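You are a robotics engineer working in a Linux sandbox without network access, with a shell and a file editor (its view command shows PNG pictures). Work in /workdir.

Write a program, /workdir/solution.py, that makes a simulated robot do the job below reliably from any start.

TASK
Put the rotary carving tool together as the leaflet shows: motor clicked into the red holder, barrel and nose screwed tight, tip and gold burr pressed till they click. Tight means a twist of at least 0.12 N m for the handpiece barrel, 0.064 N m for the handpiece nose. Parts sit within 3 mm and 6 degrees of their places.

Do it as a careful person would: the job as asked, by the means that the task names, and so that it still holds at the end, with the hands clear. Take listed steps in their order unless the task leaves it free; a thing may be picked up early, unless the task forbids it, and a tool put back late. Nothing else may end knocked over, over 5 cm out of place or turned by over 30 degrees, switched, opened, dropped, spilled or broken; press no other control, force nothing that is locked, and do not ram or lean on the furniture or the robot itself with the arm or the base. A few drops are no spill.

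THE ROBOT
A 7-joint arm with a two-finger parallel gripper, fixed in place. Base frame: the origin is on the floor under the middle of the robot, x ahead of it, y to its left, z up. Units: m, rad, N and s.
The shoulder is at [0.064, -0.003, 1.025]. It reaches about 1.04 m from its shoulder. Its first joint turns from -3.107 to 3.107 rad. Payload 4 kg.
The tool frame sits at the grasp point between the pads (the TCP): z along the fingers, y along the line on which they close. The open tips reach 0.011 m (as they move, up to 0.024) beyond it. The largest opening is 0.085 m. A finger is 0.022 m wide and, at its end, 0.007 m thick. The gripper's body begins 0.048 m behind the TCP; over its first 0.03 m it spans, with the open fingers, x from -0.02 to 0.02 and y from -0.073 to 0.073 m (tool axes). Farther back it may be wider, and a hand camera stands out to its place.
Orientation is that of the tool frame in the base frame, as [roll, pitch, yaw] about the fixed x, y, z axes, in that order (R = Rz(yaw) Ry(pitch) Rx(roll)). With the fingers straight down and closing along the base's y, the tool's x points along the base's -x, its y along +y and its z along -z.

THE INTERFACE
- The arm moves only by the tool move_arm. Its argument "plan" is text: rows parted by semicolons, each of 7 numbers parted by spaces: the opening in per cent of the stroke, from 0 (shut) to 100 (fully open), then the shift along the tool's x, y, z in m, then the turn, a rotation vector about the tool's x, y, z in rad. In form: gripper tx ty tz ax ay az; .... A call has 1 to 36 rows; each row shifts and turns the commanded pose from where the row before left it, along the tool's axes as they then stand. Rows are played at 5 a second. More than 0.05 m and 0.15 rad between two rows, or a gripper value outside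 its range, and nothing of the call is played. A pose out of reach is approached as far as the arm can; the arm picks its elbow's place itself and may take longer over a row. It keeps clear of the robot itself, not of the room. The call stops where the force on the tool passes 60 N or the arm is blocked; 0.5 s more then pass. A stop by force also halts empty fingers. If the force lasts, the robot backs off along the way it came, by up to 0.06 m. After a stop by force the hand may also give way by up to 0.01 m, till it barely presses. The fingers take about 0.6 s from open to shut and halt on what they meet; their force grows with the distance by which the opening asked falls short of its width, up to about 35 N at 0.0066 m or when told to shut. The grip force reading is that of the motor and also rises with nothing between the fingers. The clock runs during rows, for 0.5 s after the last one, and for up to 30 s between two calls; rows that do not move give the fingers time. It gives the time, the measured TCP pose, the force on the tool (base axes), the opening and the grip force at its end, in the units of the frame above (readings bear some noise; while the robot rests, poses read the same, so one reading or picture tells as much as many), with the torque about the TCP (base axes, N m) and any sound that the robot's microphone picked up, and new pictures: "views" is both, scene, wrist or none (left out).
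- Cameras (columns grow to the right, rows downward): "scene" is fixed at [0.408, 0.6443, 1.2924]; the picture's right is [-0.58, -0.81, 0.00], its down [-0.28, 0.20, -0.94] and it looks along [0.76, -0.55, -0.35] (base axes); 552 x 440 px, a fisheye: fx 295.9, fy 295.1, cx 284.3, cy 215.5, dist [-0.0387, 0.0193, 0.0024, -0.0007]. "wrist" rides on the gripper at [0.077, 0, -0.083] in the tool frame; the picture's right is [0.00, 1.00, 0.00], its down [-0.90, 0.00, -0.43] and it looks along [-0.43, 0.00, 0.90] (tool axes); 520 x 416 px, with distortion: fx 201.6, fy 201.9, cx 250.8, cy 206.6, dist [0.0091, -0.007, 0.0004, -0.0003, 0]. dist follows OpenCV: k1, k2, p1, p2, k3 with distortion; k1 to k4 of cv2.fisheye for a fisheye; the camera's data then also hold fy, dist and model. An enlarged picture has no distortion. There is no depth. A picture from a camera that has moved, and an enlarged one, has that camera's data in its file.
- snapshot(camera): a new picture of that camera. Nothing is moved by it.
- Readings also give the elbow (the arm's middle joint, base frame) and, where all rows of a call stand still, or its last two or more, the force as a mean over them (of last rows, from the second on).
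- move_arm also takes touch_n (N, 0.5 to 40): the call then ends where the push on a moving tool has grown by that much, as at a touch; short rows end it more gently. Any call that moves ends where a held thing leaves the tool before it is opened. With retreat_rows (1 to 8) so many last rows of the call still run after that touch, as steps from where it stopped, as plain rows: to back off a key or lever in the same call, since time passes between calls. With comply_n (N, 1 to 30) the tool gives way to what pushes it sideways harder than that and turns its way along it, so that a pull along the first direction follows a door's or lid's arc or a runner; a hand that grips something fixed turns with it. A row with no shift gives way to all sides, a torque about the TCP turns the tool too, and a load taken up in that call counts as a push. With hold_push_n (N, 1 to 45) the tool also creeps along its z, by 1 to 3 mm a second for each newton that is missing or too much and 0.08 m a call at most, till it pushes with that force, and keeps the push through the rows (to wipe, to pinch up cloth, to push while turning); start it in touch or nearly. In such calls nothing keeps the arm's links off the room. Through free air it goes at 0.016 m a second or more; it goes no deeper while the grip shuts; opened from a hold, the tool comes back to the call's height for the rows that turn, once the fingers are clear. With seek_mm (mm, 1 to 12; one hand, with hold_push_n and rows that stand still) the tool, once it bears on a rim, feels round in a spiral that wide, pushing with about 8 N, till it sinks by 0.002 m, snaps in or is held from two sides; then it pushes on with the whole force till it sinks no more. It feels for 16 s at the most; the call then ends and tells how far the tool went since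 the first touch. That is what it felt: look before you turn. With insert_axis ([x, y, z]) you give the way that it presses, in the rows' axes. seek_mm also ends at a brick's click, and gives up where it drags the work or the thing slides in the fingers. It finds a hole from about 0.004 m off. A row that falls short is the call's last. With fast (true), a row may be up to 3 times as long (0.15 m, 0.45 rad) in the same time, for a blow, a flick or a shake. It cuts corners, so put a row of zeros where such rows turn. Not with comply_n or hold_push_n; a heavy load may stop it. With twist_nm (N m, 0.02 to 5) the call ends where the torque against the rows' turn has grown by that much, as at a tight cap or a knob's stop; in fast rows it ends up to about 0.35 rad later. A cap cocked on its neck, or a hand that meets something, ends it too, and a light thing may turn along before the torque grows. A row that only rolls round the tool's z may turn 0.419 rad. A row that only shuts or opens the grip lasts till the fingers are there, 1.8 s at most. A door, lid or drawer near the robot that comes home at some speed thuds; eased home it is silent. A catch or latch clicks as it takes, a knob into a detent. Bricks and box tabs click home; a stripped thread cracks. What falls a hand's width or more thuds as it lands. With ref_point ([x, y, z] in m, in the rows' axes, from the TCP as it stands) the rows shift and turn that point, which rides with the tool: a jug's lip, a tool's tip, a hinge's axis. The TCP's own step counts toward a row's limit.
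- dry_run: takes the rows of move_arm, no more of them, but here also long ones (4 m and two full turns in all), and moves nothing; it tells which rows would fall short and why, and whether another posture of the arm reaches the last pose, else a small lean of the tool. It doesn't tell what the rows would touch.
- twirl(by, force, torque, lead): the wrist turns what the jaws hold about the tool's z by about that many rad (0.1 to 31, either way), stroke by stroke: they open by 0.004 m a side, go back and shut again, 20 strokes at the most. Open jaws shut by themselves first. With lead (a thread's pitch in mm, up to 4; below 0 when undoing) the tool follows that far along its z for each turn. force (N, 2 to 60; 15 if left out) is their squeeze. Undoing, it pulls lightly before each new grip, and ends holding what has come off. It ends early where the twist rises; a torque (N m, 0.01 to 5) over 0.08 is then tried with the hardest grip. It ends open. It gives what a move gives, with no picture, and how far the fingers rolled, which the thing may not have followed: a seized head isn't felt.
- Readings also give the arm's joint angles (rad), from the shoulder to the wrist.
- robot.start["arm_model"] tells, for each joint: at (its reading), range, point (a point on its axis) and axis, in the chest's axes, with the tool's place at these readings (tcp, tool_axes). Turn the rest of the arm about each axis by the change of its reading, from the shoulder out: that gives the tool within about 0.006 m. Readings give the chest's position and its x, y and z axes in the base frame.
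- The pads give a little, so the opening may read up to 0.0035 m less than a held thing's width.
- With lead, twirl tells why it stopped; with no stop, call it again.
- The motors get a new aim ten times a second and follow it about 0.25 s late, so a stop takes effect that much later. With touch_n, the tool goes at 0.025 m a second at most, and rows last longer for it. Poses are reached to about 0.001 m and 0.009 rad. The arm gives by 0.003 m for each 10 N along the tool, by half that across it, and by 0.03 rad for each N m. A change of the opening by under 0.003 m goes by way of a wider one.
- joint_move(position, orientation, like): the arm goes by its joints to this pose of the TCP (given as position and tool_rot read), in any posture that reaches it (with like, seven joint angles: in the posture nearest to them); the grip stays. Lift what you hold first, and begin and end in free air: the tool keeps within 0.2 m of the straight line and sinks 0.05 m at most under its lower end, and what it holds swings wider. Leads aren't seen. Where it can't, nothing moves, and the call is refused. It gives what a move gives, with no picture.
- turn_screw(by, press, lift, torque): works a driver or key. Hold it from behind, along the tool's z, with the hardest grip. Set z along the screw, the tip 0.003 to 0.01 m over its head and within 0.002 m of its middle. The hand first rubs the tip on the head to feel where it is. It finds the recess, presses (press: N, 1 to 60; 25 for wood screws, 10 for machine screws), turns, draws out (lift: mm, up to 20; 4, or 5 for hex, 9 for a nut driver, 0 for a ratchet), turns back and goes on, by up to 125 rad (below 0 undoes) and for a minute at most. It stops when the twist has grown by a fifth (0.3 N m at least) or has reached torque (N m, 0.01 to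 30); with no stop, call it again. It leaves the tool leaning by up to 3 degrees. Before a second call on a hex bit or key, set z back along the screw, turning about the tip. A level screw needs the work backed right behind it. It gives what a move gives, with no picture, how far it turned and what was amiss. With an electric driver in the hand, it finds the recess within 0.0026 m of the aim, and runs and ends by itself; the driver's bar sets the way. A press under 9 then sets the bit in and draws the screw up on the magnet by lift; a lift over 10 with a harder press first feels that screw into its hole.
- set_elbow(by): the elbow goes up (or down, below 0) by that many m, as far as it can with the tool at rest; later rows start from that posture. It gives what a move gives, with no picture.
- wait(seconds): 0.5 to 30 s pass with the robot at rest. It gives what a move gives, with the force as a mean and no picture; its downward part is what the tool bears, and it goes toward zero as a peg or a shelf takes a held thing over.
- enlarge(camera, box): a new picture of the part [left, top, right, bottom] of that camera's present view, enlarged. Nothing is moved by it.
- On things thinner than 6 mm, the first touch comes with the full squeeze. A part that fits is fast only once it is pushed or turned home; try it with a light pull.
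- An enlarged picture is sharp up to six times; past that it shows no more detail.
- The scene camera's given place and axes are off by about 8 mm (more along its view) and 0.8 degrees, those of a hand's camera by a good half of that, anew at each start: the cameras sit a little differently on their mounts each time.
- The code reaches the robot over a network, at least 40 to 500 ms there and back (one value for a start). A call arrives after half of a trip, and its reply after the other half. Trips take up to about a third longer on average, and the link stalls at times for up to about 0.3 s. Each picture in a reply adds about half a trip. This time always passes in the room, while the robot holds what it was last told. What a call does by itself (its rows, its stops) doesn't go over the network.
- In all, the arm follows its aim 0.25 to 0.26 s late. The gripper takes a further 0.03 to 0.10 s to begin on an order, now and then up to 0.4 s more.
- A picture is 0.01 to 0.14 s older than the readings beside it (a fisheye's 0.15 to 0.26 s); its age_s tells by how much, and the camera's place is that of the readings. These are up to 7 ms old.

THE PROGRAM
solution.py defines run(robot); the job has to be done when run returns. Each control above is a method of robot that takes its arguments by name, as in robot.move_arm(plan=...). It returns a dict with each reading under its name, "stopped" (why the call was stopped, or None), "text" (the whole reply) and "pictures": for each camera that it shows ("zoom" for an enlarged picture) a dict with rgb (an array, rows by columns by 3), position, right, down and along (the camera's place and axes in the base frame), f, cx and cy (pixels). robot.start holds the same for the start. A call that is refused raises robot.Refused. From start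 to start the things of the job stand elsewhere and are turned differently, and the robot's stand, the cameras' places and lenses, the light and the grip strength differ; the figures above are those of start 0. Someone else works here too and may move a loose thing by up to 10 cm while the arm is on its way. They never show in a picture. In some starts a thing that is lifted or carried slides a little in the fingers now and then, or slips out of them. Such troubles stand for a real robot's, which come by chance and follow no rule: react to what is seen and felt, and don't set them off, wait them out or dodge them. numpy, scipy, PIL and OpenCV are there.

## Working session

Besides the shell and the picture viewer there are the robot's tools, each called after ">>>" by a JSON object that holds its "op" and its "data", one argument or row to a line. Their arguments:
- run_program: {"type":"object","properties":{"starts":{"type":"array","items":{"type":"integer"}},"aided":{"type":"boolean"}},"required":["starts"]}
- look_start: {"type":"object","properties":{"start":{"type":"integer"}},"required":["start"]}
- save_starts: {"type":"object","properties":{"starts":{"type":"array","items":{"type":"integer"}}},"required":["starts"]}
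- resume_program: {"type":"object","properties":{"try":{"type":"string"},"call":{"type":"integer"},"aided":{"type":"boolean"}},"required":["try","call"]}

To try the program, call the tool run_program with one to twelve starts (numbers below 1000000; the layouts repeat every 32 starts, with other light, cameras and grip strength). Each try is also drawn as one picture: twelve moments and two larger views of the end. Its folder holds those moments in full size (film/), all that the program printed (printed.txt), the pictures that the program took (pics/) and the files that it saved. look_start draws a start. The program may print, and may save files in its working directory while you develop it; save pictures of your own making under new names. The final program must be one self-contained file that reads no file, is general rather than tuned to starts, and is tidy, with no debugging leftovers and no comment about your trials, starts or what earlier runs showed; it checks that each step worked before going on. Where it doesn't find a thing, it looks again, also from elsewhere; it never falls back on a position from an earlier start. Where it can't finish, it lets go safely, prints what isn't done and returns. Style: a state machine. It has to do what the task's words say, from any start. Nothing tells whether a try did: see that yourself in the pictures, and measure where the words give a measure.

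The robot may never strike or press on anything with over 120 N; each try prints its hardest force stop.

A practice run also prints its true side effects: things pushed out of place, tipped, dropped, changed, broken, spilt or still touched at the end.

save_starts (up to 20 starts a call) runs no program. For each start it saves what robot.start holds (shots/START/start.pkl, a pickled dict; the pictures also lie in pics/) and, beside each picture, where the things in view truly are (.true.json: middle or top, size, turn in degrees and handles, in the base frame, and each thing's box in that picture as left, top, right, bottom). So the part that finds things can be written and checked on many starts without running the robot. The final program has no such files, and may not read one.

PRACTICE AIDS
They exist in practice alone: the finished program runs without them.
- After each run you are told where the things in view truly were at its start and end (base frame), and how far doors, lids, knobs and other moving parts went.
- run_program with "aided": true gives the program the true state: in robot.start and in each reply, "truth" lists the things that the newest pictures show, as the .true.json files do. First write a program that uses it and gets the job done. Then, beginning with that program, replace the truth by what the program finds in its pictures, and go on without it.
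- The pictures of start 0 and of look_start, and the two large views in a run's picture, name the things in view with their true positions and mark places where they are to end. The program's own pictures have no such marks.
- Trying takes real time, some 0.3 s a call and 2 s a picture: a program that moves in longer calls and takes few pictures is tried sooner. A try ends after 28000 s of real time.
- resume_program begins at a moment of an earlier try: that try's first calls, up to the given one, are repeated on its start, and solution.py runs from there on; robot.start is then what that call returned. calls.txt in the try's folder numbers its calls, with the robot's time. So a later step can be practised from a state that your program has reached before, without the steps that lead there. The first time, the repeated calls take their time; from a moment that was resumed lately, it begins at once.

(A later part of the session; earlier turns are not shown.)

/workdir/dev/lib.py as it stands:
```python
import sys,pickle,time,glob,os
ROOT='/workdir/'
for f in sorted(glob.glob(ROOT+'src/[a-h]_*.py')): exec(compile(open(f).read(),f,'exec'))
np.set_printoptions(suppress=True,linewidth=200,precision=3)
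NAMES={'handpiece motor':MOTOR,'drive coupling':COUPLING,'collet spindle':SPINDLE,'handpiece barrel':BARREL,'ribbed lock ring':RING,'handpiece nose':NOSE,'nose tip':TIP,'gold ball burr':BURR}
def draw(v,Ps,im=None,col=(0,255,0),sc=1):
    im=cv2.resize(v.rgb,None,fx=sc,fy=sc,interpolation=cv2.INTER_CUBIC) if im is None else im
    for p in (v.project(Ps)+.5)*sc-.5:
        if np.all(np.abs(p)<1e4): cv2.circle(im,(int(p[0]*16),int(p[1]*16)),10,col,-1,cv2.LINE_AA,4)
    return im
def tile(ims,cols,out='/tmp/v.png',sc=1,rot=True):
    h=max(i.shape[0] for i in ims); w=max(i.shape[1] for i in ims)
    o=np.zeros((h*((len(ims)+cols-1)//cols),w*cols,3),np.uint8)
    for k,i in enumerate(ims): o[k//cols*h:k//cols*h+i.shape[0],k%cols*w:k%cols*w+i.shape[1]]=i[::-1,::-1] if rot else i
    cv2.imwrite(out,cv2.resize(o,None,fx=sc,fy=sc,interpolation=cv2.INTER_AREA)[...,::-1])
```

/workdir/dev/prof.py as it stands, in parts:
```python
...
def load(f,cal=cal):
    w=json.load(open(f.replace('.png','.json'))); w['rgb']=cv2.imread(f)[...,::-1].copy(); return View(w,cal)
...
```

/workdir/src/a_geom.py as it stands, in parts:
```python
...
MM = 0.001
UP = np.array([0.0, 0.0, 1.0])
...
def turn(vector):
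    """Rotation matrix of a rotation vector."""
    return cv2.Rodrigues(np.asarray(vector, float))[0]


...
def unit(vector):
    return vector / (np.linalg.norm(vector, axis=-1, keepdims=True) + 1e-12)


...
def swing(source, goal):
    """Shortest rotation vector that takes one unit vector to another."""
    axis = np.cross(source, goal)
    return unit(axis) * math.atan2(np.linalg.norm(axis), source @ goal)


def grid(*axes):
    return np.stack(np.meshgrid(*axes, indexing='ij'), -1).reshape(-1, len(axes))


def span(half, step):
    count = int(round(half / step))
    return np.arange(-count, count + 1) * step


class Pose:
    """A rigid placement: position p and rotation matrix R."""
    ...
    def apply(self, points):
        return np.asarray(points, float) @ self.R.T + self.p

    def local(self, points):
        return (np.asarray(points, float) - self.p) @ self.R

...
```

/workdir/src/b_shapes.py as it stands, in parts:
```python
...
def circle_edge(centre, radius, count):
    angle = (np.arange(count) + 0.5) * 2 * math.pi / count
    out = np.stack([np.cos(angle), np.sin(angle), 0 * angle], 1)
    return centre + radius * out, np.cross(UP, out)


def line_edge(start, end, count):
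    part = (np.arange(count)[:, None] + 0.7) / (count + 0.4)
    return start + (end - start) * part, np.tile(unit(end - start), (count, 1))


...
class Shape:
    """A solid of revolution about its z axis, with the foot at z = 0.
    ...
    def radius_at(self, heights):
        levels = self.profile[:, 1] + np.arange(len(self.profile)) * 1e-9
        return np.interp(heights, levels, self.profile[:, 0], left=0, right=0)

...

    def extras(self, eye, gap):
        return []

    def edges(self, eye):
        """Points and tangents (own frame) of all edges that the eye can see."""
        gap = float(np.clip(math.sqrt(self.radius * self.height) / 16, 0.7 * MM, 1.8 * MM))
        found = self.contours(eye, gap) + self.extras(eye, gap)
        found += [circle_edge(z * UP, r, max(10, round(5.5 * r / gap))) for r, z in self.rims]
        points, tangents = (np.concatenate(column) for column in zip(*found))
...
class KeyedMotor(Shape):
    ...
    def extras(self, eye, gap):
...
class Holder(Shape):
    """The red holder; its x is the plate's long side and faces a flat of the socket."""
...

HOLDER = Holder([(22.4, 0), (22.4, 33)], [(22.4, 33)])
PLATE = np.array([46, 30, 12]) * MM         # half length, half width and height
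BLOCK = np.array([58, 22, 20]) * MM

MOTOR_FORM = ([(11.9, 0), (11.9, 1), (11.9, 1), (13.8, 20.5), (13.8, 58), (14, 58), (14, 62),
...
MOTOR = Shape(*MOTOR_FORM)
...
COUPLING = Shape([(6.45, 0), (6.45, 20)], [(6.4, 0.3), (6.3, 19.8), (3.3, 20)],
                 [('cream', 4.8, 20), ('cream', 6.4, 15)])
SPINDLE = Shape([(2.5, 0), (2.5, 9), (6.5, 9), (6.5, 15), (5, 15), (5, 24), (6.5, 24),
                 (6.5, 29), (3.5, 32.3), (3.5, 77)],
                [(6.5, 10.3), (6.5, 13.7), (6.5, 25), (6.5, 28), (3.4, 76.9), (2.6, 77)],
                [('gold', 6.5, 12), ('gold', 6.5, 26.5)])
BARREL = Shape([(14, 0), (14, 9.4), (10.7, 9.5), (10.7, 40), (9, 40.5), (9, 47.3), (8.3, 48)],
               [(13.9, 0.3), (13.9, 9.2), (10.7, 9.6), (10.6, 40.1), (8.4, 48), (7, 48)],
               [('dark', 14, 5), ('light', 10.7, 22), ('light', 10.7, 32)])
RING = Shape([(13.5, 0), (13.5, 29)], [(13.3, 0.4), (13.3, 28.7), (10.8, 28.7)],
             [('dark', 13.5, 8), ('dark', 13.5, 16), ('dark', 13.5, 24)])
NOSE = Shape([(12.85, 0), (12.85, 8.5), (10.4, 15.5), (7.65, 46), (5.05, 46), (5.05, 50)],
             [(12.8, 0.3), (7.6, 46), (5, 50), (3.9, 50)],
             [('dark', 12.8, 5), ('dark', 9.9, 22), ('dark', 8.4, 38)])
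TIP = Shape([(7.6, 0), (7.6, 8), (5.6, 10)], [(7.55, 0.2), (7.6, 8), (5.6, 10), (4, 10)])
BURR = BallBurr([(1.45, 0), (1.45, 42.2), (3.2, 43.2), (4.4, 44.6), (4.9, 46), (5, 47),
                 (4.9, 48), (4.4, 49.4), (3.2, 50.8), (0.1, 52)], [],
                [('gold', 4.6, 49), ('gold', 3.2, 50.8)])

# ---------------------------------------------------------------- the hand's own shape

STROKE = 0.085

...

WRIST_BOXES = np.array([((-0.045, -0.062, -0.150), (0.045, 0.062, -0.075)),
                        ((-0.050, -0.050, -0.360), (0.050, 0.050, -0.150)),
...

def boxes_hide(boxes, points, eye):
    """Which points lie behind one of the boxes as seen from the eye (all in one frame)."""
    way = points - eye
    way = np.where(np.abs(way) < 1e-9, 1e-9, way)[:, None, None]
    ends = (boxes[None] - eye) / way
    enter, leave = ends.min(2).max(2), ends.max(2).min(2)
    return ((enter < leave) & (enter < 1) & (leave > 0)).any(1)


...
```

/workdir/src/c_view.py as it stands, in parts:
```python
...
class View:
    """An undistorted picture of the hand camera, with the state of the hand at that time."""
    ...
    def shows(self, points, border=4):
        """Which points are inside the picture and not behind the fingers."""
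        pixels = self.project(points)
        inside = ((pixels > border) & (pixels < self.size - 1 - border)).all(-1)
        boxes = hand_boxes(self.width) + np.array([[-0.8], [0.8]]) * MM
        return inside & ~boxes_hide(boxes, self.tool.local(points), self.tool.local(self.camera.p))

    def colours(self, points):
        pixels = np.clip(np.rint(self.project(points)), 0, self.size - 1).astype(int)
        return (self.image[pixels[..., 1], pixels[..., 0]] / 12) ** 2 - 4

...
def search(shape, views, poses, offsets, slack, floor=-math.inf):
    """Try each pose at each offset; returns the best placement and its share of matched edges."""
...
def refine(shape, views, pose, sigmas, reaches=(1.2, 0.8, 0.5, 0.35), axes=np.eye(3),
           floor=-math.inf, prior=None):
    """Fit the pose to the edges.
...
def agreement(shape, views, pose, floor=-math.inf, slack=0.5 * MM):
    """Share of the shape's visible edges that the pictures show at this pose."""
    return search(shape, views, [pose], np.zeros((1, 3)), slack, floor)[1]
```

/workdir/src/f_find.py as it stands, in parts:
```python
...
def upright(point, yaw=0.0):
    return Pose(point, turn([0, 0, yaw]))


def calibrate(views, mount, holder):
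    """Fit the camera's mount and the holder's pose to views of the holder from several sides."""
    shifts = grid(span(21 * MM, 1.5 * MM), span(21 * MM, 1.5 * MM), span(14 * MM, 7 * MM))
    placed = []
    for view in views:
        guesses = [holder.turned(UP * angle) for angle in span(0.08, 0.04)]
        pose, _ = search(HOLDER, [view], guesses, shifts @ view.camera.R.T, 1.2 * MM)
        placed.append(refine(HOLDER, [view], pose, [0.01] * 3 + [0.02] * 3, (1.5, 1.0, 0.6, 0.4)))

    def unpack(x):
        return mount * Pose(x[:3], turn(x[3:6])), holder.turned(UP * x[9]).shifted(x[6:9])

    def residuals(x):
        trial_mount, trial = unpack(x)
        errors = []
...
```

View /tmp/v.png

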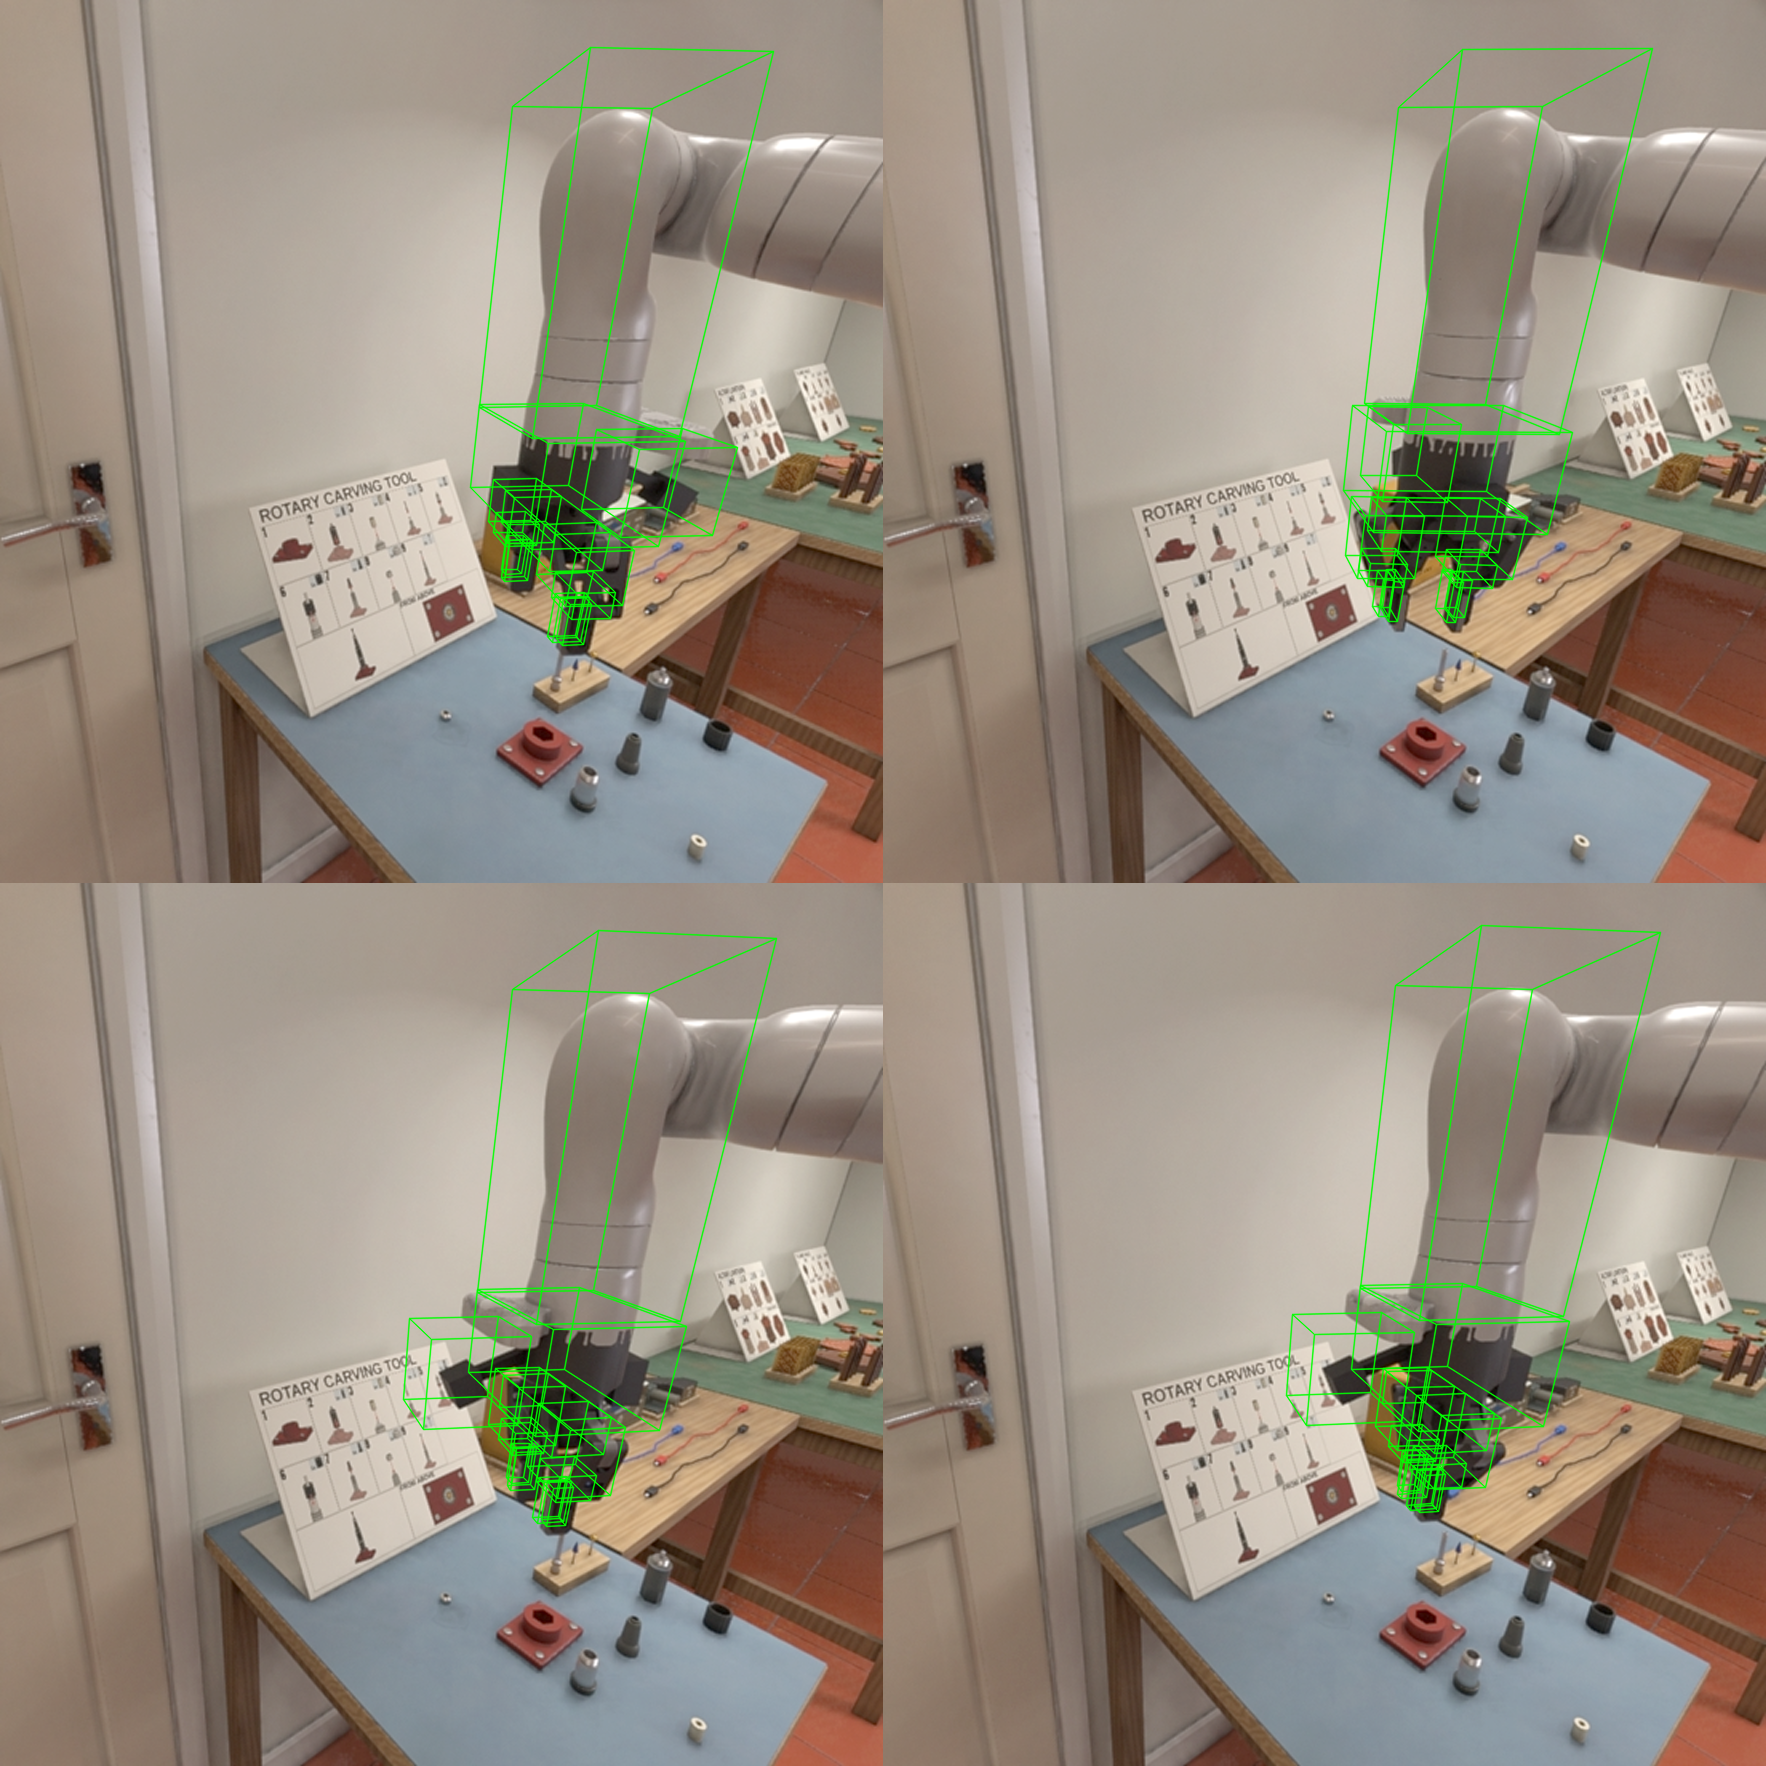

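```bash
cd /workdir && python3 - <<'E'
p='/workdir/src/b_shapes.py'; s=open(p).read()
a=s.index('WRIST_BOXES'); b=s.index('def boxes_hide')
s=s[:a]+'''WRIST_BOXES = np.array([((-0.062, -0.048, -0.150), (0.045, 0.048, -0.075)),
                        ((-0.050, -0.050, -0.360), (0.050, 0.050, -0.150)),
                        ((0.040, -0.022, -0.125), (0.102, 0.022, -0.070)),
                        ((0.040, -0.048, -0.180), (0.078, 0.048, -0.135))])


'''+s[b:]
s=s.replace('''HOLDER = Holder([(22.4, 0), (22.4, 33)], [(22.4, 33)])
PLATE = np.array([46, 30, 12]) * MM         # half length, half width and height
BLOCK = np.array([58, 22, 20]) * MM
''','''class Panel:
    """A thing that is known by one rectangular face: a corner and two sides, in mm."""

    def __init__(self, corner, side, other):
        self.corner, self.side, self.other = (np.array(v, float) * MM for v in (corner, side, other))
        self.height = self.corner[2] + self.other[2]

    def edges(self, eye):
        corners = [self.corner + a * self.side + b * self.other
                   for a, b in ((0, 0), (1, 0), (1, 1), (0, 1), (0, 0))]
        found = [line_edge(a, b, 40) for a, b in zip(corners[:-1], corners[1:])]
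        return tuple(np.concatenate(column) for column in zip(*found))

    def surface(self):
        shares = grid(np.linspace(0, 1, 29), np.linspace(0, 1, 15))
        return self.corner + shares @ [self.side, self.other]


HOLDER = Holder([(22.4, 0), (22.4, 33)], [(22.4, 33)])
PLATE = Panel((-46, -30, 14), (92, 0, 0), (0, 60, 0))
BLOCK = Panel((-58, -22, 20), (116, 0, 0), (0, 44, 0))
BLOCK_PITCH = 40 * MM       # from the middle hole to the outer ones
LEAFLET = Panel((0, -210, 2), (0, 420, 0), (190, 0, 262))
''')
s=s.replace('''    def extras(self, eye, gap):
        return []

    def edges''','''    def extras(self, eye, gap):
        return []

    def surface(self):
        heights = np.linspace(0.1 * MM, self.height - 0.1 * MM, 2 + round(self.height / (5 * MM)))
        return np.concatenate([circle_edge(z * UP, self.radius_at(z), 12)[0] for z in heights])

    def edges''')
s=s.replace('''

# ---------------------------------------------------------------- the hand's own shape''','''TAPER_BURR = Shape([(4.5, 0), (4.5, 58)], [])


@dataclass(eq=False)
class Part:
    """One step of the leaflet.  Heights are those of the part's foot above the table."""

    name: str
    shape: Shape
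    fastening: str          # 'slide', 'click' or 'screw'
    seat: float             # height when it is home
    entry: float            # height at which it first comes near what is built
    play: float             # how far above the seat it rests before it is pressed or screwed
    grip: float             # the fingertips' height above the foot
    width: float            # between the fingers
    stored: float = 0.0     # height at which it stands ready
    torque: float = 0.0


PARTS = [
    Part('motor', MOTOR, 'click', 0.012, 0.033, 0.004, 0.0290, 0.0276),
    Part('coupling', COUPLING, 'slide', 0.081, 0.091, 0.0, 0.0050, 0.0127),
    Part('spindle', SPINDLE, 'slide', 0.0925, 0.101, 0.0, 0.0360, 0.0070, stored=0.011),
    Part('barrel', BARREL, 'screw', 0.074, 0.1695, 0.0032, 0.0290, 0.0214, torque=0.18),
    Part('lock ring', RING, 'slide', 0.0845, 0.1695, 0.0, 0.0180, 0.0272),
    Part('nose', NOSE, 'screw', 0.114, 0.1695, 0.0034, 0.0030, 0.0257, torque=0.10),
    Part('tip', TIP, 'click', 0.160, 0.1695, 0.0045, 0.0020, 0.0150),
    Part('gold burr', BURR, 'click', 0.147, 0.170, 0.005, 0.0350, 0.0100, stored=0.004),
]


# ---------------------------------------------------------------- the hand's own shape''')
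open(p,'w').write(s)

p='/workdir/src/f_find.py'; s=open(p).read()
a=s.index('def calibrate')
s=s[:a]+'''def red_patches(view):
    """Guesses at the holder's place, one for each lone red patch, by its direction and size."""
    rgb = cv2.GaussianBlur(view.rgb, (0, 0), 1).astype(float)
    red = ((rgb[..., 0] - rgb[..., 1]) / (rgb.sum(2) + 10) > 0.13).astype(np.uint8)
    _, _, stats, middles = cv2.connectedComponentsWithStats(red)
    guesses = []
    for (_, _, width, height, area), middle in zip(stats[1:], middles[1:]):
        ray = view.ray(middle)
        depth = view.focal * math.sqrt(0.0056 * (abs(ray[2]) + 0.2) / area)
        if 0.2 < depth < 0.9 and area > 0.35 * width * height and ray[2] < 0:
            guesses.append(view.camera.p + depth * ray)
    return sorted(guesses, key=lambda point: np.linalg.norm(point - view.camera.p))


def match_holder(view, guess):
    """The holder's pose near a guess that is rough along the line of sight, and its score."""
    sight = unit(guess - view.camera.p)
    axes = turn(swing(UP, sight)).T
    offsets = grid(span(12 * MM, 2 * MM), span(12 * MM, 2 * MM), span(0.09, 0.018)) @ axes
    guesses = [upright(guess - 0.015 * UP, yaw) for yaw in np.arange(0, math.pi, 0.07)]
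    pose, _ = search(HOLDER, [view], guesses, offsets, 1.6 * MM)
    pose = refine(HOLDER, [view], pose, [0.03, 0.03, 0.03, 0, 0, 0.1], (2.0, 1.5, 1.0, 0.7))
    return pose, agreement(HOLDER, [view], pose, slack=0.8 * MM)


'''+s[a:].replace('span(21 * MM, 1.5 * MM), span(21 * MM, 1.5 * MM), span(14 * MM, 7 * MM)','span(27 * MM, 1.8 * MM), span(27 * MM, 1.8 * MM), span(20 * MM, 10 * MM)').replace('span(0.08, 0.04)','span(0.05, 0.05)').replace("shifts @ view.camera.R.T, 1.2 * MM)","shifts @ view.camera.R.T, 1.4 * MM)")+'''

def colour_fit(shape, views, pose):
    """Share of the shape's tell-tale bands that have their colour, against the table's."""
    votes = []
    for view in views:
        table = np.median(view.colours(circle_edge(pose.p * [1, 1, 0] + view.table * UP, 0.05, 24)[0]), axis=0)
        toward = unit(pose.local(view.camera.p) * [1, 1, 0])
        for colour, radius, height in shape.marks:
            points = pose.apply([turn(UP * a) @ toward * radius + height * UP for a in (-0.6, 0, 0.6)])
            for red, green, blue in view.colours(points)[view.shows(points)] / (table + 1):
                votes.append({'dark': blue < 0.9, 'light': blue > 0.55,
                              'cream': red > 1.15 * blue and red > 0.9,
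                              'gold': red > 1.7 * blue}[colour])
    return np.mean(votes) if votes else 1.0


def candidates(shape, views, cells, floor, count=6):
    """The likeliest places of a standing part in square cells of the table, as (pose, score)."""
    offsets = grid(span(24 * MM, 2.4 * MM), span(24 * MM, 2.4 * MM), [0])
    rough = [search(shape, views, [Pose(cell)], offsets, 1.7 * MM, floor) for cell in cells]
    fine = grid(span(3 * MM, 0.75 * MM), span(3 * MM, 0.75 * MM), [0])
    found = []
    for pose, _ in sorted(rough, key=lambda item: -item[1])[:count]:
        pose, _ = search(shape, views, [pose], fine, 0.8 * MM, floor)
        pose = refine(shape, views, pose, [2 * MM, 2 * MM, 0, 0, 0, 0], (1.2, 0.8), floor=floor)
        found.append((pose, agreement(shape, views, pose, floor, 0.8 * MM)))
    return found
'''
open(p,'w').write(s)
E
cat > dev/t8.py <<'E'
exec(open('/workdir/dev/lib.py').read())
for s in (1,8,14,17):
    D=pickle.load(open(f'/tmp/d{s}.pkl','rb')); m=Pose(*D['mount']); H=Pose(*D['h'])
    for p,a,b,w in D['wide']:
        v=View(p,Pose(a,b),w,m); print(s,[ (g-H.p).round(3) for g in red_patches(v)])
    p,a,b,w=D['survey'][4]; v=View(p,Pose(a,b),w,m); t=time.time()
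    h,sc=match_holder(v,H.p+.015*UP+unit(H.p-v.camera.p)*.05); print('   ',h.p-H.p,sc,time.time()-t)
E
python3 dev/t8.py
```

```text
1 [array([ 0.01 , -0.01 , -0.018]), array([ 0.196, -0.105,  0.075]), array([ 0.175, -0.355,  0.09 ]), array([ 0.898, -0.401,  0.012])]
1 [array([-0.007, -0.17 ,  0.286]), array([ 0.01 ,  0.003, -0.015]), array([ 0.229, -0.131,  0.046]), array([ 0.214, -0.508,  0.205]), array([0.545, 0.227, 0.095]), array([ 0.729,  0.113, -0.03 ]), array([ 0.119, -1.125, -0.083])]
1 [array([ 0.106, -0.146,  0.249]), array([ 0.003, -0.   , -0.028]), array([ 0.224, -0.119,  0.053])]
1 [array([ 0.132, -0.118,  0.205]), array([ 0.   , -0.017, -0.034]), array([ 0.236, -0.13 ,  0.036]), array([0.486, 0.13 , 0.109]), array([ 0.832, -0.111, -0.143]), array([-0.107, -0.862,  0.052]), array([ 0.717, -0.62 , -0.003]), array([-0.29 , -1.036, -0.005])]
    [-0.001 -0.001  0.002] 0.7016781821769754 1.4953644275665283
8 [array([ 0.006, -0.009, -0.015]), array([ 0.181, -0.094,  0.048]), array([0.915, 0.57 , 0.048])]
8 [array([ 0.004,  0.001, -0.011]), array([0.577, 0.261, 0.059]), array([ 0.921,  0.097, -0.145]), array([ 0.894,  0.222, -0.157])]
8 [array([ 0.001, -0.002, -0.025]), array([ 0.181, -0.101,  0.049]), array([ 0.447, -0.219,  0.105]), array([ 0.44 , -0.758,  0.061])]
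8 [array([-0.001, -0.014, -0.031]), array([ 0.188, -0.104,  0.037]), array([-0.375,  0.106, -0.05 ]), array([0.463, 0.148, 0.099]), array([ 0.235, -0.335,  0.167]), array([-0.059, -0.468,  0.161]), array([-0.148, -0.637,  0.128]), array([ 0.713, -0.065, -0.119]), array([ 0.742, -0.282, -0.184])]
    [-0.001 -0.002 -0.002] 0.7224347208448024 1.4652674198150635
14 [array([ 0.005, -0.007, -0.006]), array([ 0.171, -0.056,  0.093]), array([ 0.188, -0.254,  0.217]), array([ 0.361, -0.645, -0.157])]
14 [array([-0.056, -0.164,  0.275]), array([ 0.004, -0.003, -0.003]), array([ 0.128, -0.442,  0.204]), array([ 0.913,  0.367, -0.044])]
14 [array([ 0.099, -0.135,  0.238]), array([ 0.003, -0.003, -0.021]), array([ 0.227, -0.079,  0.054]), array([ 0.335, -0.589,  0.127]), array([0.594, 0.292, 0.076])]
14 [array([ 0.105, -0.089,  0.197]), array([ 0.001, -0.017, -0.033]), array([ 0.232, -0.08 ,  0.045]), array([-0.053, -0.341,  0.201]), array([-0.463,  0.077, -0.125]), array([ 0.824,  0.159, -0.063]), array([ 0.838, -0.006, -0.128]), array([-0.285,  0.427, -0.641])]
    [ 0.002 -0.004 -0.004] 0.7174249362451425 1.4056282043457031
17 [array([ 0.223, -0.063,  0.183]), array([ 0.017,  0.   , -0.045]), array([ 0.425,  0.12 , -0.083]), array([0.352, 0.62 , 0.007])]
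17 [array([ 0.   ,  0.008, -0.013]), array([0.209, 0.065, 0.085]), array([ 0.11 , -1.387,  0.038]), array([ 0.248, -1.338, -0.007])]
17 [array([ 0.267, -0.043,  0.164]), array([-0.138,  0.238,  0.026]), array([ 0.005, -0.   , -0.072]), array([ 0.376,  0.109, -0.065]), array([ 0.635, -0.684,  0.038])]
17 [array([-0.109,  0.271,  0.024]), array([ 0.303, -0.014,  0.137]), array([ 0.011, -0.036, -0.075]), array([-0.364,  0.141, -0.259]), array([ 0.062, -0.558,  0.148]), array([-0.003, -1.16 , -0.048]), array([ 1.429,  0.08 , -0.035])]
    [-0.003 -0.005 -0.002] 0.7130794228667422 1.4331786632537842
```

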